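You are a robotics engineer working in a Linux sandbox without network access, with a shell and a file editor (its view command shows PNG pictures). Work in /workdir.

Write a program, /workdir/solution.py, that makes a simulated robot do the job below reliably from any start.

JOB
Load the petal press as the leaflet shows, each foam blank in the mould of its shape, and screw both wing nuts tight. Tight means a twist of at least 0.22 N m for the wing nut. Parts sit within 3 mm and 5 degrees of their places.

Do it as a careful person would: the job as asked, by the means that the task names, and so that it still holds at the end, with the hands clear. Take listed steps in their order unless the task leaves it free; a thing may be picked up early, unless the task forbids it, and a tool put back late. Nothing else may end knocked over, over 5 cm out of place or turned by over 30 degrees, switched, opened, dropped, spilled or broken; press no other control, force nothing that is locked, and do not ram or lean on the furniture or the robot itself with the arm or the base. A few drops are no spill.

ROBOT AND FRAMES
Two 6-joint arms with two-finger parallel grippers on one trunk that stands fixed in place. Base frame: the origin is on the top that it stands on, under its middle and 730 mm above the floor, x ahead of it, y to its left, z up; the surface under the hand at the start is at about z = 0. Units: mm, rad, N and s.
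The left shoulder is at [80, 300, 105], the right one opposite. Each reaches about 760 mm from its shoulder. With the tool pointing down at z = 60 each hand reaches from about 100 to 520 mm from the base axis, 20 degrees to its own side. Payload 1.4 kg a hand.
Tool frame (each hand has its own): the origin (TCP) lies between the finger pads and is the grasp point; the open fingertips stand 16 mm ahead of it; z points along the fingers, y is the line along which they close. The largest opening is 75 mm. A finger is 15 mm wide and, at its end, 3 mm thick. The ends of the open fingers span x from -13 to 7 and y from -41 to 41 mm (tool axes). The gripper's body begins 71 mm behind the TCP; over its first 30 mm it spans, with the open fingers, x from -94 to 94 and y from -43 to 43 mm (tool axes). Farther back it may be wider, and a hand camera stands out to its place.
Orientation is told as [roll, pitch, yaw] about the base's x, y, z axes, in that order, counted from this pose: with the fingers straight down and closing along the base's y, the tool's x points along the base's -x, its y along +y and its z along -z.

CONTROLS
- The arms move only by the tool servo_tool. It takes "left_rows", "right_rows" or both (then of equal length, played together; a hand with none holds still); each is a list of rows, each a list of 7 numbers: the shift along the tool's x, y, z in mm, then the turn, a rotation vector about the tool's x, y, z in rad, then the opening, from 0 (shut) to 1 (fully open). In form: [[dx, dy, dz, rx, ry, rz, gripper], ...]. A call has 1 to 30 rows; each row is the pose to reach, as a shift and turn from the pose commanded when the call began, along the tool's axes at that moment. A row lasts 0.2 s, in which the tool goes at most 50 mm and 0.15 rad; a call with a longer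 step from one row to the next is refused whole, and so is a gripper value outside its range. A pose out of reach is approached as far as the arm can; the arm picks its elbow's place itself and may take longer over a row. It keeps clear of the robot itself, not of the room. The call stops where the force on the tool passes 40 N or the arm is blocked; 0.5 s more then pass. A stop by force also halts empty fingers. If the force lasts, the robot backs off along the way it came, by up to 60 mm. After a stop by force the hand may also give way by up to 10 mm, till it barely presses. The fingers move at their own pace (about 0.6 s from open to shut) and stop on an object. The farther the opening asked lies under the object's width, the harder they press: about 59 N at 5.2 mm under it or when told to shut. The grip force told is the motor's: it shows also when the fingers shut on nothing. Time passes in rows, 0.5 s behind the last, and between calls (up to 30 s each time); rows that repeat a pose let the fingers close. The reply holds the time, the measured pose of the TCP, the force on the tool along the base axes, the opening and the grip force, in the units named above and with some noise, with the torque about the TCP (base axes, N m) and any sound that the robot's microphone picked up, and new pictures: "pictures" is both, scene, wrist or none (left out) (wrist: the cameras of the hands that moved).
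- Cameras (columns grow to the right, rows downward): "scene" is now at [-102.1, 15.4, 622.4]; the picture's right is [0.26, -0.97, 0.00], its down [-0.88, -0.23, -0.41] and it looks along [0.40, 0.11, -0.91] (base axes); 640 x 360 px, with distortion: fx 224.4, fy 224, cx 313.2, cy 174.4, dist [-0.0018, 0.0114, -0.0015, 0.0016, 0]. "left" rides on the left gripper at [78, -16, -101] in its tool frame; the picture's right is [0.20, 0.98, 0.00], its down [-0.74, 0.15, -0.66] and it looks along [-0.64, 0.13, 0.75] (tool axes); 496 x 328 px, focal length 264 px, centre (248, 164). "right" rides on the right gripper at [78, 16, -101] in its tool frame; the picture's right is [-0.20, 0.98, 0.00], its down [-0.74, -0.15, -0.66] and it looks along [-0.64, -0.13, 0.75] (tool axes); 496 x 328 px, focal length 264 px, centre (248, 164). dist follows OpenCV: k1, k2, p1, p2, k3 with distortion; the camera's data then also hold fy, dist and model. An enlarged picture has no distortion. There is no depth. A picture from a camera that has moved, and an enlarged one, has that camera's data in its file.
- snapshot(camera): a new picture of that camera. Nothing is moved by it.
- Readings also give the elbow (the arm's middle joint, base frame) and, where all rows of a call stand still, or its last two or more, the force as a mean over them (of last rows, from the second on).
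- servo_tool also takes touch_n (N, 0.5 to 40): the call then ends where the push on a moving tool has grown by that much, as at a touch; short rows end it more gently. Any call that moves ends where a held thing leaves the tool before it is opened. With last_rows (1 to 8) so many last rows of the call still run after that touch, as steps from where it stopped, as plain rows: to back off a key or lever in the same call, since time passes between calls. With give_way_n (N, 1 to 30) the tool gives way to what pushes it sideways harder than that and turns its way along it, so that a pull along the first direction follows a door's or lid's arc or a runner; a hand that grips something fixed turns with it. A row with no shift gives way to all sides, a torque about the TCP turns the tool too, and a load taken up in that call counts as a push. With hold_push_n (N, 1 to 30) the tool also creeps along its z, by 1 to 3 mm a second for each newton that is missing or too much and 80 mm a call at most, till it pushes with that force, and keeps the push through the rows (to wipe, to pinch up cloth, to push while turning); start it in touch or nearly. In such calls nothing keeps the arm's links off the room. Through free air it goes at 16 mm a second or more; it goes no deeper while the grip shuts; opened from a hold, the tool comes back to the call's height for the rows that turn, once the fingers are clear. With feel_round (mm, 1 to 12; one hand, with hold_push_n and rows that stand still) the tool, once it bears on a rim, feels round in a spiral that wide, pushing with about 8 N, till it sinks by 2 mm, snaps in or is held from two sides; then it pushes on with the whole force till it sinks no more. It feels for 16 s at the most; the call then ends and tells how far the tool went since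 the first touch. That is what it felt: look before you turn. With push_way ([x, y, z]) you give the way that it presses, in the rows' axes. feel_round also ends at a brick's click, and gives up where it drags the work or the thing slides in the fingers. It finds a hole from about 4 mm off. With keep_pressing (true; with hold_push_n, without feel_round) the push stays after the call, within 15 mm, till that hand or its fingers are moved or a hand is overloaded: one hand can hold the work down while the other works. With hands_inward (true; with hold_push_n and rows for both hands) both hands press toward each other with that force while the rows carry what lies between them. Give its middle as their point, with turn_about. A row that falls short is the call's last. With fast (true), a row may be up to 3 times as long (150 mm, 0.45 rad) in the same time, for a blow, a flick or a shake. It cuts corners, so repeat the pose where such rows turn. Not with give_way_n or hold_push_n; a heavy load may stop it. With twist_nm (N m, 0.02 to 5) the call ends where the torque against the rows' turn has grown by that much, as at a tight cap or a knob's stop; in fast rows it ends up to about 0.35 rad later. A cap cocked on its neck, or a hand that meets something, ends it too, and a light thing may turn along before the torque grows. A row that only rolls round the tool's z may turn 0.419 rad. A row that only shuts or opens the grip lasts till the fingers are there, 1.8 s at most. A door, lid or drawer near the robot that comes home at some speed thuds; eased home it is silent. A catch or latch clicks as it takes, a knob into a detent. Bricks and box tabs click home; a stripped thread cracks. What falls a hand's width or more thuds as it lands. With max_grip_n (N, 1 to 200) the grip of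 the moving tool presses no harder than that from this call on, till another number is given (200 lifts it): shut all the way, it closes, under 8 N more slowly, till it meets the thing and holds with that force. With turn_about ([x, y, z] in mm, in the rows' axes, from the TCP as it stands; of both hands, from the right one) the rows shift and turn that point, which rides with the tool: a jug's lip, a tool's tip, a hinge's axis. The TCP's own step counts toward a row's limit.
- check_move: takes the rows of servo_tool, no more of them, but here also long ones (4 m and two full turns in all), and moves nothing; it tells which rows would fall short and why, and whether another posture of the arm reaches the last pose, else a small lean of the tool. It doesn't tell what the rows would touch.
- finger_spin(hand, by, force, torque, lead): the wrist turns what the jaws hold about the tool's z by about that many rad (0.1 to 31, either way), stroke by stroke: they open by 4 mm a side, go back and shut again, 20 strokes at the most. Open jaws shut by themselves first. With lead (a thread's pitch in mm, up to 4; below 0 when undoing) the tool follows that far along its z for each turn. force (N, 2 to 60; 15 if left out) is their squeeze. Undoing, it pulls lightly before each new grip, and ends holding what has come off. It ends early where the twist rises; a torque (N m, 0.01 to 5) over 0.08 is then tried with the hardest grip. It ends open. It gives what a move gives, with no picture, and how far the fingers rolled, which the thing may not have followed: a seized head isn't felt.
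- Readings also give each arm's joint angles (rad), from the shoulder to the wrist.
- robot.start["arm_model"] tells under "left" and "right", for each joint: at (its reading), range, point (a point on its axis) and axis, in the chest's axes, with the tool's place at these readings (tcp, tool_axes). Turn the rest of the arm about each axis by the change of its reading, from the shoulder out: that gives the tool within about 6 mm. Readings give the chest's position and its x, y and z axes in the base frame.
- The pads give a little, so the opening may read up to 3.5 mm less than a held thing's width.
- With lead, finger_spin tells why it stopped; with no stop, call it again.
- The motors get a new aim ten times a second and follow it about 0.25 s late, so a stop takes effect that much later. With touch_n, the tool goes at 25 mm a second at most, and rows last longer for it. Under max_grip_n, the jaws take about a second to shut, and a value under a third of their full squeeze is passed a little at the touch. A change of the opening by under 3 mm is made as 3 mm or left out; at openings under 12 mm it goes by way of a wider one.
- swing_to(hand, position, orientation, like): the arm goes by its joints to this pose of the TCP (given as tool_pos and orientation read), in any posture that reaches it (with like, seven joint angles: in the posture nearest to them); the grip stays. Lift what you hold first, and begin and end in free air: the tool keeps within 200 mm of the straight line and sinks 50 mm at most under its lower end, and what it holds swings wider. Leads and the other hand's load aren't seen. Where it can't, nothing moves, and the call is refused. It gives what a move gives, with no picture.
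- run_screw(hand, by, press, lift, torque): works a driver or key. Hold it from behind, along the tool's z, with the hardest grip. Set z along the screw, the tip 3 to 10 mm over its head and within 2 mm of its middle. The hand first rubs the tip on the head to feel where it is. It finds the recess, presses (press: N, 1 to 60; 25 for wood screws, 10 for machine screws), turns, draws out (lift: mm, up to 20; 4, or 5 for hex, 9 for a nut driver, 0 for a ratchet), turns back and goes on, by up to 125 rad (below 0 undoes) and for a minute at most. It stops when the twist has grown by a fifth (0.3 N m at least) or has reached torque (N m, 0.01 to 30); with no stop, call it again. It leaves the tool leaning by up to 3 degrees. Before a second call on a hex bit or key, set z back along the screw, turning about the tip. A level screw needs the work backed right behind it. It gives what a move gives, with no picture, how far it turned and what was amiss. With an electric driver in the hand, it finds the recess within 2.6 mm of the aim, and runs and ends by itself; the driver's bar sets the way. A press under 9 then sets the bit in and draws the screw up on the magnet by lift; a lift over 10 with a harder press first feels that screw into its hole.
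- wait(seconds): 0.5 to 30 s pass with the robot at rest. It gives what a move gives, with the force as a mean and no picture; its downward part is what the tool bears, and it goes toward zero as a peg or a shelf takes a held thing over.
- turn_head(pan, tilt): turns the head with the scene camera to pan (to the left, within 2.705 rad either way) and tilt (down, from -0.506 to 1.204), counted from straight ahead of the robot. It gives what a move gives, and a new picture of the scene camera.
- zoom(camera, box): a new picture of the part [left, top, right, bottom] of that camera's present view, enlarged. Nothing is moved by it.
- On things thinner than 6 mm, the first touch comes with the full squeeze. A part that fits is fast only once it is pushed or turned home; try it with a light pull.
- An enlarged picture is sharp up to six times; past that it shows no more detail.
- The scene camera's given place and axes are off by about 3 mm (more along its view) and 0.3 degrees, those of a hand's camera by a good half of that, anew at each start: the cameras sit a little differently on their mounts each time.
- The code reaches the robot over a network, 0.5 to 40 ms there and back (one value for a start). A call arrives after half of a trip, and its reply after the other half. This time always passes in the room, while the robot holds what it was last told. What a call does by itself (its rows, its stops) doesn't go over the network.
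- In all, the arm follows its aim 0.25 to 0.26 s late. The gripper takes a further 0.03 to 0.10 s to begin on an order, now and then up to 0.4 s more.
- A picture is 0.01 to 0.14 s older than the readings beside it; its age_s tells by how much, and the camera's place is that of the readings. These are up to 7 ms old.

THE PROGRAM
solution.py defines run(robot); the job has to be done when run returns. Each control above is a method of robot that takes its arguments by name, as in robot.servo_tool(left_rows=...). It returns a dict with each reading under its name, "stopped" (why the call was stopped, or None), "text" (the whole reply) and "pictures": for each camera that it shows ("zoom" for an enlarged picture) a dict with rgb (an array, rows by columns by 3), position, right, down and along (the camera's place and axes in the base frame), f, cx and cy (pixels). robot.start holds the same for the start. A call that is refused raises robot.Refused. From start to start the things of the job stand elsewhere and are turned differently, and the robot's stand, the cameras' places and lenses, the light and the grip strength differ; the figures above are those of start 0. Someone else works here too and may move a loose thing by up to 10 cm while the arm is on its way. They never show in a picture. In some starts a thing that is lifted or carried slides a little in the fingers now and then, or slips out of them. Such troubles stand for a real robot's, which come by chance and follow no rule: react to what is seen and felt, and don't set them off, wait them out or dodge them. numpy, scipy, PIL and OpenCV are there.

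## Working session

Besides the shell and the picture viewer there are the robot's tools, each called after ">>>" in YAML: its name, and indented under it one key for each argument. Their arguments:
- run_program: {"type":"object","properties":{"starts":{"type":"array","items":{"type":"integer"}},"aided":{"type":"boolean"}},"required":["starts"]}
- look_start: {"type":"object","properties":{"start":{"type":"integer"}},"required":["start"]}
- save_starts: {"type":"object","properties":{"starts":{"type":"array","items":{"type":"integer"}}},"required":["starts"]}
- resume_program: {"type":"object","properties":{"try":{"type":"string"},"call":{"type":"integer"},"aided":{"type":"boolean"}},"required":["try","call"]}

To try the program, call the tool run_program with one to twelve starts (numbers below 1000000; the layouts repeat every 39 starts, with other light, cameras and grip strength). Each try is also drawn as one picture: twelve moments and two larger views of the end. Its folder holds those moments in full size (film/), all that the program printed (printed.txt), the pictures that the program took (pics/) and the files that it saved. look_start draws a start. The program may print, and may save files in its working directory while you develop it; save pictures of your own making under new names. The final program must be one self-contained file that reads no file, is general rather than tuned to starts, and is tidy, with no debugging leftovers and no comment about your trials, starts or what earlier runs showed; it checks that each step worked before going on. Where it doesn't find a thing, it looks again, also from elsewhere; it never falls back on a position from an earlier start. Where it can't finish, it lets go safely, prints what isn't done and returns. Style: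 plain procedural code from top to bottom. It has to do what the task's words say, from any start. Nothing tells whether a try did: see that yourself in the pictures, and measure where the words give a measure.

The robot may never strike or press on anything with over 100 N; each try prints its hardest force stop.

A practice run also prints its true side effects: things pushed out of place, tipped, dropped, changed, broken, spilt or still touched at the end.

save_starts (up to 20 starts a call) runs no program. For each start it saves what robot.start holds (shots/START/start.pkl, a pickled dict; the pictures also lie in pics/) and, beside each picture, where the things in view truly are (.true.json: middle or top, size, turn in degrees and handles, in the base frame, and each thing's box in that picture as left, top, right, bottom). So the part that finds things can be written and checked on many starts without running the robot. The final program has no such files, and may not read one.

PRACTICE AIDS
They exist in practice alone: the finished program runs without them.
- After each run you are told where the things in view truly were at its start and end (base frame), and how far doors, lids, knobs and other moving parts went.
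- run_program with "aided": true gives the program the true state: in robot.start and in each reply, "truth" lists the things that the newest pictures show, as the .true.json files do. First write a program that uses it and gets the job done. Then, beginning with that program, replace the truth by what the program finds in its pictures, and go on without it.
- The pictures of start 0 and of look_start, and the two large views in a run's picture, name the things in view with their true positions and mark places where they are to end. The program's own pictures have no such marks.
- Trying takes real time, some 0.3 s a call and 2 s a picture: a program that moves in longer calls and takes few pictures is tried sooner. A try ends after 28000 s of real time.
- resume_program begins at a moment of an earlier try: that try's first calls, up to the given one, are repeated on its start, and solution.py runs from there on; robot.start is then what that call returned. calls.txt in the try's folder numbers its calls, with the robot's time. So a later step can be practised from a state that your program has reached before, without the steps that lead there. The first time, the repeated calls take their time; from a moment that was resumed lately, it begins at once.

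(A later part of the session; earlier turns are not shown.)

```bash
cd /workdir && sed -n 480,970p solution.py
```

```text
                           centre=np.array([picture["cx"], picture["cy"]]), size=np.array(picture["rgb"].shape[1::-1]))


def project(view, points):
    """Pixels of points in the camera's frame."""
    return view.centre + view.f * points[..., :2] / np.maximum(points[..., 2:], 1)


def in_picture(view, pixels, margin=3):
    return ((pixels > margin) & (pixels < view.size - margin)).all(axis=-1)


def snapshot(hand):
    return as_view(hand, S.robot.snapshot(camera=hand)["pictures"][hand])


def zoom(camera, points):
    """An enlarged picture that holds these points of the base frame, or None if they are out of view."""
    lens = S.lenses[camera]
    pixels = project(lens, apply(inv(eye_pose(lens)), points))
    if not in_picture(lens, pixels.mean(axis=0), -10):
        return None
    low, high = pixels.min(axis=0), pixels.max(axis=0)
    half = lens.size / 2 * np.clip(((high - low + 8) / lens.size).max(), 1 / (6 if camera == "scene" else 2.2), 1)
    middle = np.clip((low + high) / 2, half, lens.size - half)
    corners = [int(v) for v in (*np.ceil(middle - half), *np.floor(middle + half))]
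    return as_view(camera, S.robot.zoom(camera=camera, box=corners)["pictures"]["zoom"])


def blurred(view, sigma):
    if sigma not in view.blurred:
        view.blurred[sigma] = cv2.GaussianBlur(view.rgb.astype(np.float32), (0, 0), sigma)
    return view.blurred[sigma]


def sample(image, pixels):
    grid = (pixels - 0.5).astype(np.float32).reshape(len(pixels), -1, 2)
    values = cv2.remap(image, grid[..., 0], grid[..., 1], cv2.INTER_LINEAR, borderMode=cv2.BORDER_REPLICATE)
    return values.reshape(pixels.shape[:-1] + image.shape[2:])


def blockers_for(view, name):
    """The shapes that may hide a thing, each with its pose in the camera's frame."""
    found = [(shape_of(other), thing_pose(other)) for other in S.things if other != name]
    for hand in HANDS:
        opening = round(S.arms[hand].opening)
        if hand != view.camera:
            found += [(hand_shape(hand, opening), tool_pose(hand)), (arm_shape(hand, S.arms[hand].q), np.eye(4))]
        else:
            found += [(HAND_BODY, tool_pose(hand))] + [(finger_shape(opening), tool_pose(hand))] * (name != "fingers")
    back = inv(eye_pose(view))
    return [(body, back @ T) for body, T in found]


def visible_edges(view, body, Z, blockers):
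    """The edge points of a shape at pose Z in the camera's frame that show, and whether each is on its outline."""
    eye, E = inv(Z)[:3, 3], body.edges
    facing = [((eye - E[:, :3]) * E[:, k:k + 3]).sum(axis=1) > 0 for k in (6, 9)]
    on_outline = facing[0] != facing[1]
    sharp = (E[:, 6:9] * E[:, 9:12]).sum(axis=1) < 0.5
    k = np.flatnonzero((on_outline | facing[0] & sharp) & (apply(Z, E[:, :3])[:, 2] > 20))
    k = k[in_picture(view, project(view, apply(Z, E[k, :3])))]
    k = k[~hidden(body, eye, E[k, :3], -0.3)]
    for other, B in blockers:
        k = k[~hidden(other, inv(B)[:3, 3], apply(inv(B) @ Z, E[k, :3]), 0.3)]
    return E[k], on_outline[k]


def edge_pixels(view, edges, Z):
    """The pixels of edge points, their outward normals in the picture, and how the pixels move with the pose."""
    points = apply(Z, edges[:, :3])
    pixels = project(view, points)
    lens = np.zeros((len(points), 2, 3))
    lens[:, 0, 0] = lens[:, 1, 1] = 1
    lens[:, :, 2] = -points[:, :2] / points[:, 2:]
    G = lens @ Z[:3, :3] * (view.f / points[:, 2])[:, None, None]
    tangent = np.einsum("nij,nj->ni", G, edges[:, 3:6])
    normal = tangent[:, ::-1] * (1, -1) / np.maximum(norm(tangent), 1e-9)[:, None]
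    outward = np.einsum("ni,nij,nj->n", normal, G, edges[:, 6:9] + edges[:, 9:12])
    return pixels, normal * np.where(outward < 0, -1, 1)[:, None], np.concatenate([G, np.cross(edges[:, None, :3], G)], 2)


def nearest_edges(view, pixels, normals, reach):
    """How far along each normal the likeliest edge lies, and how clear it is (0 to 1)."""
    steps = np.arange(-np.ceil(reach) - 1.5, np.ceil(reach) + 1.6, 0.5)
    line = pixels[:, None] + steps[:, None] * normals[:, None]
    aside = normals[:, None, ::-1] * (1, -1)
    colours = sum(sample(blurred(view, 0.7), line + k * aside) for k in (-1, 0, 1)) / 3
    slope, steps = norm(colours[:, 2:] - colours[:, :-2]), steps[2:-2]
    before, here, after = slope[:, :-2], slope[:, 1:-1], slope[:, 2:]
    likely = ((here >= before) & (here > after) & (here > 2)) * np.sqrt(here) * np.exp(-(steps / reach) ** 2)
    best = np.arange(len(pixels)), likely.argmax(axis=1)
    a, b, c = before[best], here[best], after[best]
    offsets = steps[best[1]] + 0.25 * np.clip((a - c) / np.minimum(a - 2 * b + c, -1e-6), -1, 1)
    faint = np.minimum(36, 0.3 * (colours.mean(axis=(1, 2)) + 15))  # in the shade, fainter edges count
    return offsets, (likely[best] > 0) * b ** 2 / (b ** 2 + faint)


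def edge_maps(view, sigma):
    """For eight directions of the normal, how clear an edge there is near each pixel."""
    dx, dy = (cv2.Sobel(blurred(view, 1.0), cv2.CV_32F, *order) / 8 for order in ((1, 0), (0, 1)))
    slopes = [norm(dx * np.cos(a) + dy * np.sin(a)) for a in np.arange(8) * np.pi / 8]
    clear = [np.maximum(slopes[k] - slopes[k - 4], 0) ** 2 for k in range(8)]
    size = np.ones((2 * round(sigma) + 1,) * 2)
    return np.array([cv2.GaussianBlur(cv2.dilate(c / (c + 40), size), (0, 0), sigma) for c in clear])


def likely_starts(view, edges, weights, Z, prior):
    """Changes of the pose Z, drawn from the prior, that lay the edges on edges of the picture."""
    pixels, normals, G = edge_pixels(view, edges, Z)
    doubt = np.median(np.sqrt(np.einsum("nij,jk,nik->n", G, prior, G)))
    starts = np.zeros((1, 6))
    if doubt < 2:
        return starts
    few = slice(None, None, 1 + len(edges) // 160)
    bins = np.round(np.arctan2(normals[few, 1], normals[few, 0]) * 8 / np.pi).astype(int) % 8
    root, random = np.linalg.cholesky(prior), np.random.default_rng(0)
    for width in (1.3, 0.4, 0.15):
        draws = np.vstack([starts, (starts[:, None] + width * random.normal(size=(len(starts), 3000 // len(starts), 6)))
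                          .reshape(-1, 6)])
        moved = pixels[few] + np.einsum("nij,mj->mni", G[few], draws @ root.T)
        u, v = np.moveaxis(np.clip(moved, 0, view.size - 1).astype(int), -1, 0)
        maps = edge_maps(view, np.clip(doubt * width / 8, 0.7, 4))
        scores = maps[bins, v, u] @ weights[few] / weights[few].sum() - 0.004 * (draws ** 2).sum(axis=1)
        chosen = []
        while len(chosen) < (20 if width > 0.2 else 5) and scores.max() > -1:
            chosen.append(scores.argmax())
            scores[np.abs(moved[:, ::8] - moved[chosen[-1], ::8]).max(axis=(1, 2)) < 2 + doubt * width / 4] = -1
        starts = draws[chosen]
    return np.vstack([np.zeros(6), starts @ root.T])


def refine(view, body, Z, prior, blockers, d):
    """Fits the edges from the change d of the pose Z on; blur may swell or shrink the outline a little."""
    stiffness = block_diag(np.linalg.inv(prior), 1 / 0.35 ** 2)
    for reach in (6, 4, 3, 2, 1.5, 1.5):
        if reach in (6, 2):
            edges, on_outline = visible_edges(view, body, nudge(Z, d), blockers)
            if len(edges) < 8:
                return NO_FIT
            weights = np.where(on_outline, 1, 0.5)
        pixels, normals, G = edge_pixels(view, edges, nudge(Z, d))
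        offsets, clear = nearest_edges(view, pixels, normals, reach)
        J, change = np.c_[np.einsum("ni,nij->nj", normals, G), on_outline], np.zeros(7)
        for scale in np.geomspace(reach, max(0.6, reach / 4), 5):
            w = 0.5 * weights * clear / (1 + ((offsets - J @ change) / scale) ** 2) ** 2
            H = (J.T * w) @ J
            change = np.linalg.solve(H + stiffness, (J.T * w) @ offsets - stiffness[:, :6] @ d)
        d = between(Z, nudge(nudge(Z, d), change[:6]))
    quality = np.average(clear / (1 + (offsets - J @ change) ** 4), weights=weights)
    information = H[:6, :6] - np.outer(H[6, :6], H[6, :6]) / (H[6, 6] + stiffness[6, 6])
    return SimpleNamespace(d=d, information=information, pull=(stiffness[:6, :6] + information) @ d, quality=quality,
                           merit=quality - 0.004 * d @ stiffness[:6, :6] @ d)


def fit(view, body, Z, prior, blockers):
    edges, on_outline = visible_edges(view, body, Z, blockers)
    if len(edges) < 8:
        return NO_FIT
    starts = likely_starts(view, edges, np.where(on_outline, 1, 0.5), Z, prior)
    return max((refine(view, body, Z, prior, blockers, d) for d in starts), key=lambda f: f.merit)


def stray(name):
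    """How far a thing may have got from where it is thought to be: by a knock, or by sliding in the fingers."""
    if S.things[name].holder not in HANDS:
        return spread(4, 4, 1, 0.5, 0.5, 2.5)
    return spread(4, 3, 4, 18, 18, 18) if kind_of(name) == "nut" else spread(9, 1, 4, 2, 13, 4)


def observe(view, name, least=0.55):
    """Fits a thing, or the camera's own fingers, in a picture just taken, and learns from it.
    True if it is there, False if it isn't, None if too little of it would show."""
    if view is None:
        return None
    if name == "fingers":
        body, target = finger_shape(S.arms[view.camera].opening), lambda x: tool_pose(view.camera, x)
    else:
        body, target = shape_of(name), lambda x: thing_pose(name, x)

    def relative(x):
        return inv(eye_pose(view, x)) @ target(x)

    J = pose_jacobian(relative, name, view.camera)
    floor = np.diag(spread(0.25, 0.25, 0.3, 0.15, 0.15, 0.1) ** 2)
    Z, prior, blockers = relative(S.x), J @ S.P @ J.T + floor, blockers_for(view, name)
    shown = len(visible_edges(view, body, Z, blockers)[0])
    well_shown = shown > min(0.2 * len(body.edges), 110)
    if shown < 16:
        return None
    found = fit(view, body, Z, prior, blockers)
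    if found.quality < 0.72 and well_shown and name != "fingers":
        wider = fit(view, body, Z, 4 * prior + np.diag(stray(name) ** 2), blockers)
        found = wider if wider.merit > found.merit + 0.1 else found
    if found.quality < least:
        return False if well_shown else None
    d = np.linalg.solve(np.linalg.inv(prior) + found.information, found.pull)
    surprise = d @ np.linalg.solve(prior, d)
    if surprise > 20 and not well_shown:
        return None
    if surprise > 20 and view.camera != "scene":
        loosen(view.camera + " play", 2 * PLAY)
    if surprise > 50 and name != "fingers":
        loosen(name, np.abs(found.d) * ((1, 1, 0, 0, 0, 1) if name == "base" else 1))
    update(J, found.information, found.pull, floor)
    return True


# ---------------------------------------------------------------- moving the arms

FRICTION = np.array([0.42, 1.15, 1.15, 0.92, 0.62, 0.6]) * DEG  # how far each joint trails its aim, to begin with
JOINT_SCATTER = np.array([0.18, 0.3, 0.3, 0.12, 0.08, 0.1]) * DEG  # how far a small step of each may miss
ROW_MM, ROW_RAD = 47.0, 0.14


def start_arms():
    S.arms, S.pedestals, S.mishaps = {}, {}, []
    S.fixtures = [(MAST, pose())] + [(PILLAR, pose(foot)) for foot in ARM_FOOT.values()]
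    for hand in HANDS:
        T = read_pose(S.robot.start, hand)
        S.arms[hand] = SimpleNamespace(q=backward(hand, T), aim=backward(hand, T), grip=1.0, opening=FULL_OPENING,
                                       lag={-1: -FRICTION, 1: FRICTION.copy()}, boost=np.full(6, 0.25 * DEG),
                                       slack=np.zeros(6), holding=0.0)


def take_reply(reply):
    S.reply = reply
    for hand in HANDS:
        note_joints(hand, backward(hand, read_pose(reply, hand)))
        S.arms[hand].opening = float(np.clip(reply[hand + "_width"], 0, FULL_OPENING))
    return reply


def check_load(hand, stopped):
    """A thing that has left the fingers is forgotten, to be looked for anew."""
    name = carried(hand)
    if name and (S.arms[hand].opening < 0.6 * S.arms[hand].holding or "left the" in (stopped or "")):
        del S.things[name]
        set_grip(hand, open_width(name), 3, max_grip_n=200)
        raise Slip(f"the {name} has slipped out of the fingers")


def rows_needed(hand, a, b, speed=1.0):
    poses = [forward(hand, a + (b - a) * s) for s in np.linspace(0, 1, 5)]
    steps = np.array([between(A, B) for A, B in zip(poses, poses[1:])])
    return max(1, int(np.ceil(4 * max(norm(steps[:, :3]).max() / ROW_MM, norm(steps[:, 3:]).max() / ROW_RAD) / speed)))


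def joint_line(hand, a, b, speed=1.0):
    count = rows_needed(hand, a, b, speed)
    return [a + (b - a) * (k + 1) / count for k in range(count)]


def regain_aim(hand):
    """The robot's aim isn't read and is lost at a stop; aiming at the present pose makes it known."""
    S.arms[hand].aim = S.arms[hand].q
    try:
        take_reply(S.robot.swing_to(hand=hand, position=[float(v) for v in S.reply[hand + "_tool_pos"]],
                                    orientation=[float(v) for v in S.reply[hand + "_orientation"]]))
    except S.robot.Refused:
        pass


def send(hand, aims, **options):
    """Plays these joint aims, one to a row where the steps allow it. False if the call was stopped."""
    arm, aims = S.arms[hand], list(np.clip(aims, JOINT_LOW + 0.002, JOINT_HIGH - 0.002))
    while aims:
        rows = [row for a, b in zip([arm.aim] + aims, aims) for row in joint_line(hand, a, b)]
        rows, aims, origin = rows[:20], rows[20:], forward(hand, arm.aim)
        steps = [[*between(origin, forward(hand, row)).tolist(), arm.grip] for row in rows]
        reply = take_reply(S.robot.servo_tool(**{hand + "_rows": steps}, **options))
        arm.aim = rows[-1]
        if "out of reach" in reply["text"]:
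            S.mishaps.append((hand, tool_at(hand, arm.aim)))
        if reply["stopped"] or "out of reach" in reply["text"]:
            regain_aim(hand)
        check_load(hand, reply["stopped"])
        if "left the" in (reply["stopped"] or ""):  # with nothing held, something has only brushed past the fingers
            aims = rows[min(norm(np.array(rows) - arm.q).argmin() + 1, len(rows) - 1):] + aims
        elif reply["stopped"]:
            return False
    return True


def drive(hand, path, hold=2, learn=True, **options):
    """Takes the joints along a path of readings. Each aim leads by what friction will hold the joint back."""
    arm = S.arms[hand]
    q, way, run_up, aims = arm.q, np.zeros(6), np.zeros(6), []
    for goal in path:
        change = np.where(np.abs(goal - q) > 0.06 * DEG, goal - q, 0)
        run_up = np.where(change * way < 0, 0, run_up) + np.abs(change)
        way, q = np.where(change != 0, np.sign(change), way), q + change
        aims.append(q + np.select([way < 0, way > 0], [arm.lag[-1], arm.lag[1]], (arm.lag[-1] + arm.lag[1]) / 2))
    if not send(hand, aims + aims[-1:] * hold, **options):
        return False
    if learn and hold >= 2:
        free = (aims[-1] > JOINT_LOW) & (aims[-1] < JOINT_HIGH) & (run_up > 0.5 * DEG)
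        miss = np.clip(q - arm.q, -0.6 * DEG, 0.6 * DEG) * free
        for side in (-1, 1):
            lag = arm.lag[side] + miss * np.where(way == side, 0.7, -0.2)
            arm.lag[side] = np.clip(lag, side * FRICTION - 0.9 * DEG, side * FRICTION + 0.9 * DEG)
    return True


def set_grip(hand, opening, rows=2, **options):
    S.arms[hand].grip = float(np.clip(opening / FULL_OPENING, 0, 1))
    return send(hand, [S.arms[hand].aim] * rows, **options)


def pulse(hand, change):
    """Shifts joints by fractions of a degree: a short push beyond their friction, then an aim at rest."""
    arm = S.arms[hand]
    start, way = arm.q, np.sign(change)
    middle = start + (arm.lag[-1] + arm.lag[1]) / 2
    push = np.abs(change) / 0.6 + (arm.lag[1] - arm.lag[-1]) / 2 + arm.boost
    done = send(hand, [middle + way * push] + [middle + change] * 2)
    arm.boost = np.clip(arm.boost + 0.6 * way * (start + change - arm.q), -0.3 * DEG, 1.2 * DEG)
    return done


def align(hand, goal, point, tolerance, tries=14):
    """Brings the tool to its goal within a tolerance at a point that it carries, along the base's axes.
    Each try moves only the joints that promise the least error. Gives what is left, in tolerances."""
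    arm = S.arms[hand]

    def error(q):
        T = tool_at(hand, q)
        turned = Rotation.from_matrix(T[:3, :3] @ goal[:3, :3].T).as_rotvec()
        return np.r_[apply(T, point) - apply(goal, point), turned] / tolerance

    for attempt in range(tries):
        e = error(arm.q)
        if norm(e) < 1:
            break
        if attempt == 7:
            regain_aim(hand)
        J = np.transpose([(error(arm.q + 1e-5 * d) - e) / 1e-5 for d in np.eye(6)])
        options = []
        for chosen in list(product((0, 1), repeat=6))[1:]:
            change = -np.linalg.lstsq(J * chosen, e, rcond=None)[0] * chosen
            scatter = np.minimum(JOINT_SCATTER + 0.2 * np.abs(change), 0.35 * DEG) * chosen
            beyond = np.maximum(1.5 * DEG - joint_room(arm.q + change), 0) / DEG
            options.append((norm(e + J @ change) ** 2 + 0.5 * (norm(J.T) ** 2) @ scatter ** 2 + 20 * beyond, change))
        change = min(options, key=lambda option: option[0])[1]
        if norm(e + J @ change) > max(norm(e) - 0.07, 0.5) and joint_room(arm.q) > DEG:
            break
        if not (pulse(hand, change) if np.abs(change).max() < 0.7 * DEG else drive(hand, [arm.q + change])):
            break
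    return norm(error(arm.q))


def straight(hand, goal, step=12.0, **options):
    """Moves the tool along a straight line, step mm to a row."""
    start = tool_pose(hand)
    d = between(start, goal)
    count = max(1, int(np.ceil(max(norm(d[:3]) / step, norm(d[3:]) / 0.1))))
    path = [joints_for(hand, nudge(start, d * (k + 1) / count)) for k in range(count)]
    return drive(hand, [np.clip(q, JOINT_LOW, JOINT_HIGH) for q in path], **options)


def sink(hand, depth):
    """Lowers the tool by the shoulder alone, so that the other joints keep their places."""
    q = S.arms[hand].q
    rate = (forward(hand, q + (0, 1e-4, 0, 0, 0, 0)) - forward(hand, q))[2, 3] / 1e-4
    return drive(hand, [q - np.array([0, depth / rate, 0, 0, 0, 0]) * k / 3 for k in (1, 2, 3)], learn=False)


def sinking_drift(hand, point, depth):
    """How far a point of the tool moves sideways while the shoulder lowers it."""
    here, there = (apply(forward(hand, S.arms[hand].q + (0, d, 0, 0, 0, 0)), point) for d in (0, 1e-4))
    return (there - here) * (1, 1, 0) * depth / (here - there)[2]


# ---------------------------------------------------------------- keeping clear

PARKED = np.array([0, -0.65, 1.5, 0.1, 0, 0])  # leaning back, out of the head camera's view
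MAST_FOOT = shape([prism(oval(58, 58, corners=8), 0, 25, 15)])
MAST = shape([prism(oval(42, 42, corners=8), 0, 600, 30), prism(oval(60, 60, corners=8), 0, 60, 15)])
WRIST = shape([prism(oval(42, 42, corners=8), -42, 42, 30)])
PILLAR = shape([prism(oval(66, 66, corners=12), 0, 200, 20), box((-39, 37), (-103, 103), (0, 74), 15)])
LEAFLET = shape([solid([(x, y, z) for x, z in ((15, 0), (280, 0), (280, 275), (210, 275)) for y in (-225, 225)], 15)])


def placed(body, T):
    points = apply(T, body.corners)
    return SimpleNamespace(body=body, T=T, low=points.min(axis=0), high=points.max(axis=0))


def limbs(hand, q, opening):
    """A hand and its arm at these joint readings: their shapes, each with its pose."""
    return [(hand_shape(hand, round(opening)), tool_at(hand, q)), (arm_shape(hand, q), pose())]


def obstacles(hand=None, ignored=None):
    """What there is to keep clear of. For a hand, that takes in the other one if it is holding something out."""
    found = [(SHAPES[name], thing_pose(name)) for name, thing in S.things.items() if name != ignored and thing.holder not in HANDS]
    found += [pedestal for name, pedestal in S.pedestals.items() if name != ignored]
    other = other_hand(hand)
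    if hand and carried(other):
        found += limbs(other, S.arms[other].q, S.arms[other].opening)
        found += [(SHAPES[name], thing_pose(name)) for name in {carried(other)} - {ignored}]
    return [placed(*item) for item in found + S.fixtures]


def room(body, T, world):
    """The distance of a shape from the nearest obstacle, 30 mm at the most."""
    it = placed(body, T)
    return min([30.0] + [gap(body, T, o.body, o.T) for o in world if np.maximum(o.low - it.high, it.low - o.high).max() < 30])


def carried(hand):
    return next((name for name, thing in S.things.items() if thing.holder == hand), None)


def clearance(hand, q, world):
    """The distance of the hand, its wrist and its load from the obstacles and the table."""
    T, name = tool_at(hand, q), carried(hand)
    bodies = [(hand_shape(hand, round(S.arms[hand].opening)), T)] + ([(SHAPES[name], T @ held_pose(name))] if name else [])
    bodies += [(WRIST, pose(point)) for point in arm_points(hand, q)[2:]]
    return min(min(room(body, B, world), apply(B, body.corners)[:, 2].min() - 6) for body, B in bodies)


def leaning_joints(hand, T, most=90):
    """The joints for a tool pose, with the tool leaning outward as far as is needed to reach it."""
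    outward = np.arctan2(*(T[:3, 3] - ARM_FOOT[hand])[1::-1])
    for lean in np.arange(0, most + 1, 4) * DEG:
        q = joints_for(hand, pose(T[:3, 3], lean * np.array([np.sin(outward), -np.cos(outward), 0])) @ frame((0, 0, 0), *T[:3, :3].T))
        if joint_room(q) > 2 * DEG:
            return q
    return None


def park(hand):
    if np.abs(S.arms[hand].q - PARKED).max() > 0.1:
        travel(hand, PARKED, hold=1)


def waypoints(hand, q, world):
    """Postures by which to leave or reach this one: above it, behind it and at random round it."""
    T, random = tool_at(hand, q), np.random.default_rng(0)
    poses = [shift(z=rise) @ T for rise in (25, 60, 110, 170, 230, 300)] + [T @ shift(z=-back) for back in (40, 90)]
    poses += [pose(step) @ T @ turn(*lean) for step, lean in zip(random.normal((0, 0, 90), 55, (14, 3)), random.normal(0, 0.2, (14, 3)))]
    found = [leaning_joints(hand, each) for each in poses if each[2, 3] < 420]
    return [each for each in found if each is not None and clearance(hand, each, world) > 4]


def route(hand, goal):
    """The rows of the shortest way to these joint readings that keeps clear of everything, or as clear as can be."""
    world, stops = obstacles(hand), [S.arms[hand].q, goal]
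    ends = [(forward(hand, q)[:3, 3], clearance(hand, q, world)) for q in stops]

    def check(a, b):
        """The least clearance on a leg, and its price for what it lacks; near the ends less is asked."""
        line, k, least, lack = joint_line(hand, a, b, 0.1), 0, 30, 0
        while k < len(line) and lack < 100:
            have, place = clearance(hand, line[k], world), forward(hand, line[k])[:3, 3]
            wanted = min(28, *(clear + 0.2 * norm(place - end) for end, clear in ends)) - 3
            least, lack = min(least, have), max(lack, wanted - have + 10 * max(min(wanted, 5) - have, 0))
            k += max(1, int(have / 6))
        return least, 0.2 * lack

    checked = dict.fromkeys([(0, 1), (1, 0)], check(*stops))
    if checked[0, 1][1] > 0:
        stops += waypoints(hand, stops[0], world) + waypoints(hand, goal, world) + [HOME - (0, 0.4, 0, 0.5, 0, 0)]
    cost = 0.2 + norm((np.array(stops)[:, None] - stops) * (1.5, 1.5, 1.5, 1, 1, 0.7))
    cost[0, 1] = cost[1, 0] = cost[0, 1] + checked[0, 1][1]
    while True:
        following, legs = dijkstra(cost, indices=1, return_predecessors=True)[1], []
        while not legs or legs[-1][1] != 1:
            here = legs[-1][1] if legs else 0
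            legs.append((here, following[here]))
        fresh = [leg for leg in legs if leg not in checked]
        if not fresh:
            break
        for a, b in fresh:
            checked[a, b] = checked[b, a] = check(stops[a], stops[b])
            cost[a, b] = cost[b, a] = cost[a, b] + checked[a, b][1]
        if len(checked) > 1000:
            cost += [[0 if (a, b) in checked else 1000 for a in range(len(cost))] for b in range(len(cost))]
    return [q for a, b in legs for q in joint_line(hand, stops[a], stops[b], np.interp(checked[a, b][0], (8, 24), (0.35, 0.9))) + [stops[b]]]


def travel(hand, goal, hold=2):
    if goal is not PARKED and not carried(other_hand(hand)):
        park(other_hand(hand))
    regain_aim(hand)
    if not drive(hand, route(hand, goal)[:-1], hold):
        raise Setback(f"the {hand} arm was stopped on its way")


# ---------------------------------------------------------------- surveying the table
```

```bash
cd /workdir && sed -n 970,1400p solution.py
```

```text
# ---------------------------------------------------------------- surveying the table

CELL = 2.0  # mm to a pixel of the map, a picture of the table as from straight above
GRID = np.stack(np.meshgrid(np.arange(-90, 660, CELL), np.arange(-630, 780, CELL), [15.0]), axis=-1)[:, :, 0]
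COLOURS = {  # log red and log blue over green, and log brightness, against the table's grey; then how far they vary
    "table": ((0, 0, -0.1), (0.06, 0.06, 0.35)), "wood": ((0.2, -0.37, -0.2), (0.08, 0.12, 0.4)),
    "base": ((-0.06, 0.07, -0.9), (0.12, 0.12, 0.25)), "washer": ((0.05, -0.07, -0.7), (0.11, 0.14, 0.3)),
    "nut": ((0.22, -1.0, -0.9), (0.12, 0.25, 0.8)), "nut, lit": ((0.15, -0.9, -0.2), (0.1, 0.22, 0.35)),
    "nut, glinting": ((-0.01, -0.55, 0.17), (0.075, 0.22, 0.2)), "blue": ((-0.57, 0.46, -0.55), (0.2, 0.15, 0.5)),
    "orange": ((0.46, -0.85, -0.5), (0.11, 0.25, 0.5)), "teal": ((-0.86, 0.02, -0.45), (0.3, 0.12, 0.5)),
    "leaf": ((-1.2, -0.75, -1.0), (0.4, 0.25, 0.5)), "lily": ((-0.02, 0.02, 0.35), (0.08, 0.08, 0.27)),
    "tulip": ((2.2, 0.56, -1.1), (0.7, 0.5, 0.5))}
RESTING = {"base": (0, spread(40, 40, 0.2, 0.05, 0.05, 3)), "plate": (4, spread(40, 40, 3, 4, 2.5, 3)),
           "blank": (10, spread(40, 40, 4, 4, 3, 5)), "washer": (10, spread(40, 40, 4, 2, 2, 1)),
           "nut": (3, spread(40, 40, 3, 5, 5, 8))}  # the height at which things lie, and the doubt about a new find
SWUNG_IN = np.array([0.6, 0.45, 0.85, 0.3, 0, 0])  # the right arm reaching inward, to show the table behind it


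def covered(view, bodies):
    """The pixels of a picture that these shapes cover, each given with its pose in the base frame."""
    mask, back = np.zeros(view.size[::-1], np.uint8), inv(eye_pose(view))
    for body, T in bodies:
        for points in (apply(back @ T, part.corners) for part in body.solids):
            if points[:, 2].max() > 20:
                cv2.fillConvexPoly(mask, cv2.convexHull(project(view, np.maximum(points, (-9e9, -9e9, 20))).astype(np.int32)), 1)
    return mask


def tones(rgb):
    logs = np.log(rgb + 4)
    return np.stack([logs[..., 0] - logs[..., 1], logs[..., 2] - logs[..., 1], logs.mean(axis=-1)], axis=-1)


def likeness(shades, colour):
    shades = np.maximum(shades, (-1.3, -1.0, -1.3))
    distances = [norm((shades - middle) / scatter) for key, (middle, scatter) in COLOURS.items() if key.startswith(colour)]
    return np.exp(-np.min(distances, axis=0) ** 2 / 2).astype(np.float32)


def table_map(views):
    """The map of these pictures in tones against the table's grey, which is the commonest pale colour."""
    colours, seen = np.zeros(GRID.shape, np.float32), np.zeros(GRID.shape[:2], bool)
    for view in views:
        bodies = [(MAST_FOOT, pose())]
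        for hand in HANDS:
            opening = round(S.arms[hand].opening)
            bodies += [(finger_shape(opening), tool_pose(hand))] if hand == view.camera else [
                (hand_shape(hand, opening), tool_pose(hand)), (arm_shape(hand, S.arms[hand].q), pose())]
        points = apply(inv(eye_pose(view)), GRID)
        pixels = project(view, points)
        fresh = in_picture(view, pixels, 1) & (points[..., 2] > 0) & ~seen & (sample(covered(view, bodies), pixels) == 0)
        colours[fresh] = sample(blurred(view, 0.6), pixels)[fresh]
        seen |= fresh
    shades = tones(colours)
    some = shades[seen & (norm(GRID[..., :2] - (250, 100)) < 480)]
    some = some[::1 + len(some) // 1500]
    alike = norm((some[:, None] - some) / (0.05, 0.05, 0.25)) < 1
    grey = np.median(some[alike[(alike.sum(axis=1) * np.exp(-(norm(some[:, :2]) / 0.35) ** 2)).argmax()]], axis=0)
    return SimpleNamespace(shades=shades - grey, seen=seen, grey=grey)


def at_points(image, points):
    """The values of a map at these points of the base frame."""
    return sample(image.astype(np.float32), (points[..., :2] - GRID[0, 0, :2]) / CELL + 0.5)


def footprint(name, yaw, margin=0.0):
    """A thing's outline on the map, filled and grown by a margin."""
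    body = SHAPES[name].solids[0]
    span = np.arange(-(size := int(norm(body.corners[:, :2]).max() / CELL) + 10), size + 1) * CELL
    points = np.stack(np.meshgrid(span, span, [1.0]), axis=-1).reshape(-1, 3)
    sides = body.planes[np.abs(body.planes[:, 2]) < 0.5]
    inside = (apply(turn(z=-yaw), points) @ sides[:, :3].T + sides[:, 3]).max(axis=1) < margin
    return inside.reshape(len(span), -1).astype(np.float32)


def mean_under(image, mask):
    return cv2.filter2D(image, -1, mask / mask.sum(), borderType=cv2.BORDER_CONSTANT)


def candidates(chart, name, least):
    """Poses on the map with a patch of a thing's colour and outline, each with its score, the best first.
    The bar has the colour of the boards and is told by its two holes."""
    kind, seen = kind_of(name), chart.seen.astype(np.float32)
    like = likeness(chart.shades, "wood" if name == "bar" else name.split()[0]) * seen
    ground = np.maximum(likeness(chart.shades, "wood"), likeness(chart.shades, "table")) * seen
    light = cv2.GaussianBlur(chart.shades[..., 2], (0, 0), 0.8)
    around = np.min([at_points(light, GRID[..., :2] + step) for step in oval(9, 9, corners=8)], axis=0)
    holes = cv2.dilate(np.clip((around - light) / 0.5, 0, 1), np.ones((4, 4)))
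    inner, outer = (8, 17) if kind == "nut" else (0, 3)
    yaws, scores = np.arange(0, 180, 180 if kind in ("nut", "washer") else 6) * DEG, []
    for yaw in yaws:
        inside, ring = footprint(name, yaw, inner), footprint(name, yaw, outer + 7) - footprint(name, yaw, outer)
        shown = mean_under(seen, inside)
        score = mean_under(like, inside) / (shown + 0.01)
        if name == "bar":
            score *= np.minimum(*(at_points(holes, GRID + side * STUD_X * turn(z=yaw)[:3, 0]) for side in (-1, 1)))
        else:
            score -= mean_under(like, ring)
        if kind in ("nut", "washer"):
            score *= (2.3 if kind == "nut" else 1.4) * np.minimum(1, 1.5 * mean_under(ground, ring))
        scores.append(score * (shown > 0.7) * (np.abs(GRID[..., 0] - 280) < 320))
    best, found = np.max(scores, axis=0), []
    while len(found) < 6 and best.max() > least:
        cell = np.unravel_index(best.argmax(), best.shape)
        found.append((pose(GRID[cell], (0, 0, yaws[np.argmax([score[cell] for score in scores])])), best[cell]))
        best[norm(GRID - GRID[cell]) < max(0.8 * SHAPES[name].radius, 20)] = 0
    return found


def has_veins(view, T):
    """Whether the plate whose top is at T bears a cover's fine white lines."""
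    points = apply(inv(eye_pose(view)) @ T, np.stack(np.meshgrid(np.arange(-45, 46), np.arange(-20, 21), [0]), axis=-1)[:, :, 0])
    colours = sample(blurred(view, 0.5), project(view, points))
    ground = np.median(colours, axis=(0, 1))
    lines = cv2.morphologyEx(colours[..., ground.argmin()] / ground.max(), cv2.MORPH_TOPHAT, np.ones((9, 9)))
    return np.percentile(lines, 96) > 0.24


def nut_pose(view, chart, T):
    """The pose in which a nut best covers the brass in the picture near T."""
    body, back = SHAPES["nut 1"], inv(eye_pose(view))
    brass = likeness(tones(blurred(view, 0.7)) - chart.grey, "nut") > 0.3
    brass &= covered(view, [(shape([prism(oval(27, 27), 0, 17)]), T)]) > 0
    best = (0, T)
    for yaw, (tilt, roll) in product(np.arange(0, 360, 12) * DEG, ((0, 0), (90, 0), (90, 19), (90, -19), (123, 0))):
        rest = turn(z=yaw) @ turn(y=tilt * DEG) @ turn(z=roll * DEG)
        N = shift(*T[:2, 3], T[2, 3] - apply(rest, body.corners)[:, 2].min()) @ rest
        if brass.any() and (mask := covered(view, [(body, N)])).any():
            off = (np.argwhere(brass).mean(axis=0) - np.argwhere(mask).mean(axis=0))[::-1] / view.f * (back @ N)[2, 3]
            slant = (back[:2, :2] - np.outer((back @ N)[:2, 3], back[2, :2]) / (back @ N)[2, 3])
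            N = shift(*np.linalg.solve(slant, off)) @ N
            mask = covered(view, [(body, N)]) > 0
            best = max(best, ((mask & brass).sum() / (mask | brass).sum(), N), key=lambda option: option[0])
    return best[1]


def resting_pose(view, name, T):
    """Where a thing lies that the map shows at T: the line of sight is followed down to what bears it."""
    eye = eye_pose(view)[:3, 3]
    line = eye + (T[:3, 3] - eye) * np.linspace(0.3, 1.2, 500)[:, None]
    borne = line[:, 2] < RESTING[kind_of(name)][0] + 4
    for other in (each for each, thing in S.things.items() if each == "base" or thing.holder == "base"):
        borne |= outside(shape(SHAPES[other].solids[:1]), apply(inv(thing_pose(other)) @ shift(z=-4), line)) < 0
    return pose(line[borne.argmax()] - (0, 0, 4), (0, 0, heading(T)))


def is_known(camera, name, T):
    """Whether the line of sight to this pose of a thing goes through the middle of another one of its kind."""
    def middle(each, B):
        return apply(inv(eye_pose(S.lenses[camera])) @ B, SHAPES[each].corners.mean(axis=0))

    line = middle(name, T) / norm(middle(name, T))
    others = [each for each in S.things if each != name and kind_of(each) == kind_of(name) != "blank"]
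    return any(norm(np.cross(line, middle(each, thing_pose(each)))) < 15 for each in others)


def recognise(chart, camera, name, least=0.45):
    """Tries the map's candidates for a thing in a close picture each, until its model fits."""
    kind = kind_of(name)
    for T, score in candidates(chart, name, least):
        view = None if is_known(camera, name, T) else zoom(camera, apply(T, 1.4 * SHAPES[name].points * (1, 1, 0.8)))
        if view is None or name.endswith(("mould", "cover")) and has_veins(view, T) != name.endswith("cover"):
            continue
        T = nut_pose(view, chart, resting_pose(view, name, T)) if kind == "nut" else resting_pose(view, name, T)
        set_thing(name, T, RESTING[kind][1])
        spotted = (inv(eye_pose(view)) @ T)[:3, 3]
        insist(lambda x: (inv(eye_pose(view, x)) @ thing_pose(name, x))[:3, 3] - spotted, (3, 3, 40), name, camera)
        if observe(view, name, np.clip(1.15 - score, 0.45, 0.65)) and not is_known(camera, name, thing_pose(name)):
            return True
        del S.things[name]
    return False


def head_map():
    """The map as the head camera sees it, from nine enlarged pictures."""
    size = S.lenses["scene"].size
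    boxes = [[int(v) for v in np.r_[size * corner, size * corner + 0.36 * size]] for corner in product((0, 0.32, 0.64), repeat=2)]
    return table_map([as_view("scene", S.robot.zoom(camera="scene", box=part)["pictures"]["zoom"]) for part in boxes])


def maps_from_everywhere():
    """Maps by the head with the arms in different places, then by the hands, each with its camera."""
    for hand in HANDS:
        park(hand)
    yield head_map(), "scene"
    for hand, side in zip(HANDS, (1, -1)):
        travel(hand, SWUNG_IN * (-side, 1, 1, 1, 1, 1))
        yield head_map(), "scene"
    for (x, y), (hand, side) in product(((200, 430), (400, 150), (430, 480), (160, 70)), zip(HANDS, (1, -1))):
        for q in viewpoints(hand, np.array([x, y * side, 0.0]), 330)[:1]:
            travel(hand, q, hold=3)
            yield table_map([snapshot(hand)]), hand


def find(*names):
    """Finds these things anew, looking from more and more places, and then at fainter patches. False if one stays missing."""
    for name in names:
        S.things.pop(name, None)
    for least in (0.45, 0.25) if names else ():
        for chart, camera in maps_from_everywhere():
            for name in names:
                if name not in S.things:
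                    recognise(chart, camera, name, least)
            if all(name in S.things for name in names):
                return True
    return not names


def note_surroundings(chart):
    """Takes from a map where the leaflet leans, and where the table (0) and the boards (their height) are bare."""
    wood, table = (likeness(chart.shades, colour) > 0.25 for colour in ("wood", "table"))
    slope = norm(np.stack(np.gradient(chart.shades[..., 2]), axis=-1))
    printed = np.float32(np.minimum(slope / 0.06, 1) * (norm(chart.shades[..., :2]) < 0.25) * chart.seen)
    strip = cv2.blur(printed, (20, 210))
    score = (np.roll(strip, -10, axis=1) - np.roll(strip, 10, axis=1)) * (np.abs(GRID[..., 0] - 535) < 75)
    S.fixtures.append((LEAFLET, pose(GRID[np.unravel_index(score.argmax(), score.shape)] * (1, 1, 0))))
    S.ground = np.where(chart.seen & (wood | table), wood * BOARD_H, np.nan)
    for name in S.things:
        near = outside(SHAPES[name], apply(inv(thing_pose(name)), GRID.reshape(-1, 3))) < 6
        S.ground[near.reshape(S.ground.shape)] = np.nan
        if kind_of(name) in FLAT:
            insist(lambda x: thing_pose(name, x)[2, [0, 1, 3]] - (0, 0, PEDESTAL_H), (DEG, DEG, 0.5), name)
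            outline = 0.6 * SHAPES[name].solids[0].corners[:, :2]
            S.pedestals[name] = (shape([prism(outline, -PEDESTAL_H, 0, 6)]), thing_pose(name))
# ---------------------------------------------------------------- looking with the hands

def close_up(hand, name):
    """An enlarged picture of a small thing from a hand's camera; None for a larger thing."""
    if kind_of(name) in ("nut", "washer"):
        return zoom(hand, apply(thing_pose(name), 2.2 * SHAPES[name].points - (0, 0, 15)))
    return None


def viewpoints(hand, target, distance):
    """The postures in which a hand's camera has the target in front of it, clear of the fingers."""
    world, found = obstacles(hand), []
    outward = np.arctan2(*(target - ARM_FOOT[hand])[1::-1])
    ahead = apply(MOUNT[hand], np.array([0, -0.22, 0.975]) * distance)
    for roll, lean, side in product((0, -40, 40, -80, 80), (0, -30, -15, 15, 30, 45), (0, -20, 20)):
        T = pose(target, (0, 0, outward)) @ turn(y=-lean * DEG) @ turn(x=side * DEG) @ turn(z=roll * DEG) @ DOWN @ pose(-ahead)
        q = joints_for(hand, T)
        steep = (target - apply(T, MOUNT[hand][:3, 3]))[2] < -0.6 * distance
        if steep and joint_room(q) > 4 * DEG and clearance(hand, q, world) > 28:
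            found.append(q)
    return found


def calibrate(name, hand, count=4):
    """Learns an arm's errors by looking at a thing from postures that differ as much as they can."""
    centre = apply(thing_pose(name), SHAPES[name].points.mean(axis=0) * 0.6)
    postures = [q for distance in (230, 290) for q in viewpoints(hand, centre, distance)]
    used, seen = [], 0
    while postures and seen < count and len(used) < 2 * count:
        if used:
            postures.sort(key=lambda q: min(norm((q - u) * (2, 2, 2, 1, 2, 1)) for u in used))
        else:
            postures.sort(key=lambda q: abs(q[5]) + abs(q[4]) + abs(q[1:4].sum() - 2.8), reverse=True)
        used.append(postures.pop())
        travel(hand, used[-1], hold=3)
        view = snapshot(hand)
        if len(used) <= 2:
            observe(view, "fingers")
        seen += bool(observe(view, name, 0.62))
    if not seen:
        del S.things[name]
        raise Setback(f"the {hand} hand doesn't see the {name}")


# ---------------------------------------------------------------- choosing grasps

def tool_on(along, depth, lean):
    """The tool with its fingertips at (along, 0, depth), its camera toward +x and leaning down by so many degrees."""
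    return shift(along, 0, depth + 6 * abs(np.sin(lean * DEG))) @ turn(y=lean * DEG) @ turn(x=np.pi) @ shift(z=-FINGERTIP)


@lru_cache(maxsize=None)
def grasps(kind):
    """The tool's poses on a thing, each with its cost. They close across its y, or on the ends of a nut's hub."""
    if kind == "plate":
        return [(tool_on(x, 1.5, lean), abs(x - 40) / 25 + abs(lean) / 15)
                for x, lean in product(range(-70, 71, 10), (0, 12, -12, 24, -24, 35))]
    if kind == "nut":
        by_wings = [(shift(z=15.5) @ turn(y=lean * DEG) @ turn(x=np.pi) @ shift(z=7.5 - FINGERTIP), abs(lean) / 20)
                    for lean in (0, 12, -12, 24, -24, 35, -35)]
        by_hub = [(shift(z=6.5) @ turn(z=side * lean * DEG) @ turn(y=(tilt - 90) * DEG) @ turn(z=side * np.pi / 2)
                   @ shift(z=0.5 - FINGERTIP), max((lean - 8) / 10, (8 - lean) / 6) + abs(tilt) / 4)
                  for lean, tilt, side in product((8, -2, 20, 32, -12), (0, 10, -10), (1, -1))]
        return by_wings + by_hub
    return [(tool_on(0, -3 - 6 * abs(np.sin(lean * DEG)) * (kind == "washer"), lean), abs(lean) / 10)
            for lean in (0, 8, -8, 12, 16, -16, 19, 22, -22, 28, 35, -35)]


def holds(hand, name, grasp):
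    """Whether the fingers have stopped at the width that this grasp should give."""
    if on_ends(grasp):
        return abs(S.arms[hand].opening - HUB_H) < 2.2
    least = {"plate": 0.85, "blank": 0.6, "washer": 0.85, "nut": 0.94}[kind_of(name)]
    return least * grip_width(name) < S.arms[hand].opening < grip_width(name) + 4


def same_poses(name, T):
    """The poses in which a thing looks as it does at T."""
    count = 12 if kind_of(name) == "washer" else 2
    return [T @ turn(z=2 * np.pi * k / count) for k in range(count)]


def strain(hand, poses, opening, world, leeway=0.0):
    """How poorly the tool fits at these poses: 0 with room to spare, infinite if not at all."""
    spare, clear, body = np.inf, np.inf, hand_shape(hand, opening)
    for T in poses:
        spare = min(spare, joint_room(joints_for(hand, T)) / DEG + leeway)
        clear = min(clear, (apply(T, body.corners)[:, 2] + np.where(body.corners[:, 2] > -50, 12, -BOARD_H)).min() + leeway)
        if spare < 1.5 or clear < 3:
            return np.inf
    clear = min(clear, *(room(body, T, world) + leeway for T in poses))
    mishaps = sum(4 / (1 + norm(between(poses[0], T) / spread(15, 15, 15, 8, 8, 8)) ** 2) for each, T in S.mishaps if each == hand)
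    return np.inf if clear < 2.5 else 10 * np.exp(-(spare - 1.5) / 2.5) + 10 * np.exp(-(clear - 2.5) / 2.5) + mishaps


def easiest(hand, name, T, grasp, rises, world, leeway=0.0):
    """The least strain of a grasp on a thing at T and at these heights above, and the same pose that gives it."""
    lifts = [shift(z=max(rise, 4 * (kind_of(name) in FLAT))) for rise in rises]  # fingertips may stand on what bears it
    return min(((strain(hand, [lift @ same @ grasp for lift in lifts], open_width(name, grasp), world, leeway), same)
                for same in same_poses(name, T)), key=lambda option: option[0])


def present_way(name):
    """The way in which a thing is held, at the cost of the grasp that is most like it."""
    grasp = inv(held_pose(name))
    cost = min(grasps(kind_of(name)), key=lambda option: norm(between(grasp, option[0]) * (1, 1, 1, 60, 60, 60)))[1]
    return SimpleNamespace(hand=S.things[name].holder, grasp=grasp, cost=cost)


def ways_at(name, poses, rises, only=None):
    """The hands and grasps that can hold a thing at one of these poses, cheapest first."""
    found, world = [], obstacles(ignored=name)
    options = [(only.hand, (only.grasp, only.cost))] if only else product(HANDS, grasps(kind_of(name)))
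    for hand, (grasp, cost) in options:
        effort, same = min((easiest(hand, name, T, grasp, rises, world, 1.5 * bool(only)) for T in poses), key=lambda option: option[0])
        found.append(SimpleNamespace(hand=hand, grasp=grasp, pose=same, cost=cost + effort))
    return sorted([way for way in found if np.isfinite(way.cost)], key=lambda way: way.cost)


def best_way(name, T, ways, world):
    """Of these ways, the cheapest one that can also hold the thing at T: its whole cost, the way and the same pose."""
    best = (np.inf, None, None)
    for way in ways:
        if way.cost < best[0]:
            effort, same = easiest(way.hand, name, T, way.grasp, (0, 20), world)
            best = min(best, (way.cost + effort, way, same), key=lambda option: option[0])
    return best


def free_places(name, world):
    """Poses at which a thing can be laid down between the arms, each with its price, cheapest first."""
    spread_out = SHAPES[name].points[::3] * (1.1, 1.25, 0)
    found, random = [], np.random.default_rng(0)
    for x, y, yaw in random.uniform((80, -220, 0), (340, 260, 2 * np.pi), (900, 3)):
        T = pose((x, y, 0), (0, 0, yaw))
        heights = at_points(S.ground, apply(T, spread_out)[None])
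        if np.isnan(heights).mean() > 0.15:
            continue
        uneven = np.nanmax(heights) - np.nanmin(heights) > 1
        T = shift(z=np.nanmax(heights)) @ T
        clear = room(SHAPES[name], T, world)
        if clear > 10 and (kind_of(name) == "plate" or not uneven):
            found.append((T, 3 * uneven + 10 * np.isnan(heights).mean() + (30 - clear) / 8 + max(170 - x, 0) / 30))
    return sorted(found, key=lambda place: place[1])


def best_relay(name, takes, ways, world):
    """Where one of the takes can lay a thing down so that one of the ways can take it up:
    the whole cost, that take and the pose."""
    best, takes = (np.inf, None, None), [way for way in takes if not on_ends(way.grasp)]
    for count, (T, price) in enumerate(free_places(name, world) if takes else ()):
        if best[0] < takes[0].cost + ways[0].cost + 1.5 + count / 15:
            break
        onward = best_way(name, T, ways[:30], world)[0]
        if price + onward + takes[0].cost < best[0]:
            cost, way, same = best_way(name, T, takes[:30], world)
            best = min(best, (price + onward + cost, way, same), key=lambda option: option[0])
    return best


def best_meeting(name, giver, ways, world):
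    """The pose in the air at which the other hand can best take a thing over: the cost, its grasp and that pose."""
    taker, best, random = other_hand(giver.hand), (np.inf, None, None), np.random.default_rng(0)
    for way in sorted(ways, key=lambda each: each.cost + 10 * (each.hand != taker))[:4]:
        for x, y, z, yaw, lean in random.uniform((220, -120, 170, -np.pi, -1.3), (400, 120, 280, np.pi, 1.3), (500, 5)):
            tool = pose((x, y, z), (0, 0, yaw)) @ turn(y=lean) @ DOWN
            for T in same_poses(name, tool @ inv(way.grasp)):
                held = T @ giver.grasp
                cost = way.cost + abs(lean) + z / 100 + strain(giver.hand, [held, held @ shift(z=-50)], open_width(name), world)
                if cost < best[0]:
                    around = world + [placed(*part) for part in limbs(giver.hand, joints_for(giver.hand, held), 20)]
                    cost += strain(taker, [shift(z=rise) @ tool for rise in (0, 24, 60)], open_width(name), around)
                    best = min(best, (cost, way.grasp, T), key=lambda option: option[0])
    return best


# ---------------------------------------------------------------- taking and putting

GRIP_FORCE = {"plate": 200, "blank": 4, "washer": 15, "nut": 30}
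SHOVE = 42  # how far a thing is pushed at a time


def turn_anchor(name, D):
    """Renames a thing's axes by a turn D that leaves its shape the same."""
    F = np.eye(len(S.x))
    F[np.ix_(S.slot[name], S.slot[name])] = block_diag(D[:3, :3].T, D[:3, :3].T)
    S.things[name].anchor = S.things[name].anchor @ D
    S.x, S.P = F @ S.x, F @ S.P @ F.T


def approach(hand, T, height, *asides):
    """Goes above a tool pose, or as near to that as the arm gets, shifted by one of the asides to have it in view."""
    world = obstacles(hand)
    for rise, aside in product((height, 0.6 * height, 0.3 * height), (*asides, (0, 0, 0))):
        q = leaning_joints(hand, shift(z=rise) @ T @ pose(aside), 25)
        if q is not None and clearance(hand, q, world) > 6:
            return travel(hand, q)
    return travel(hand, np.clip(joints_for(hand, shift(z=0.5 * height) @ T), JOINT_LOW, JOINT_HIGH))


def rise(hand, height, step=15):
    q = leaning_joints(hand, shift(z=height) @ tool_pose(hand), 20)
    straight(hand, shift(z=height) @ tool_pose(hand) if q is None else tool_at(hand, q), step)


def sight(hand, name):
```

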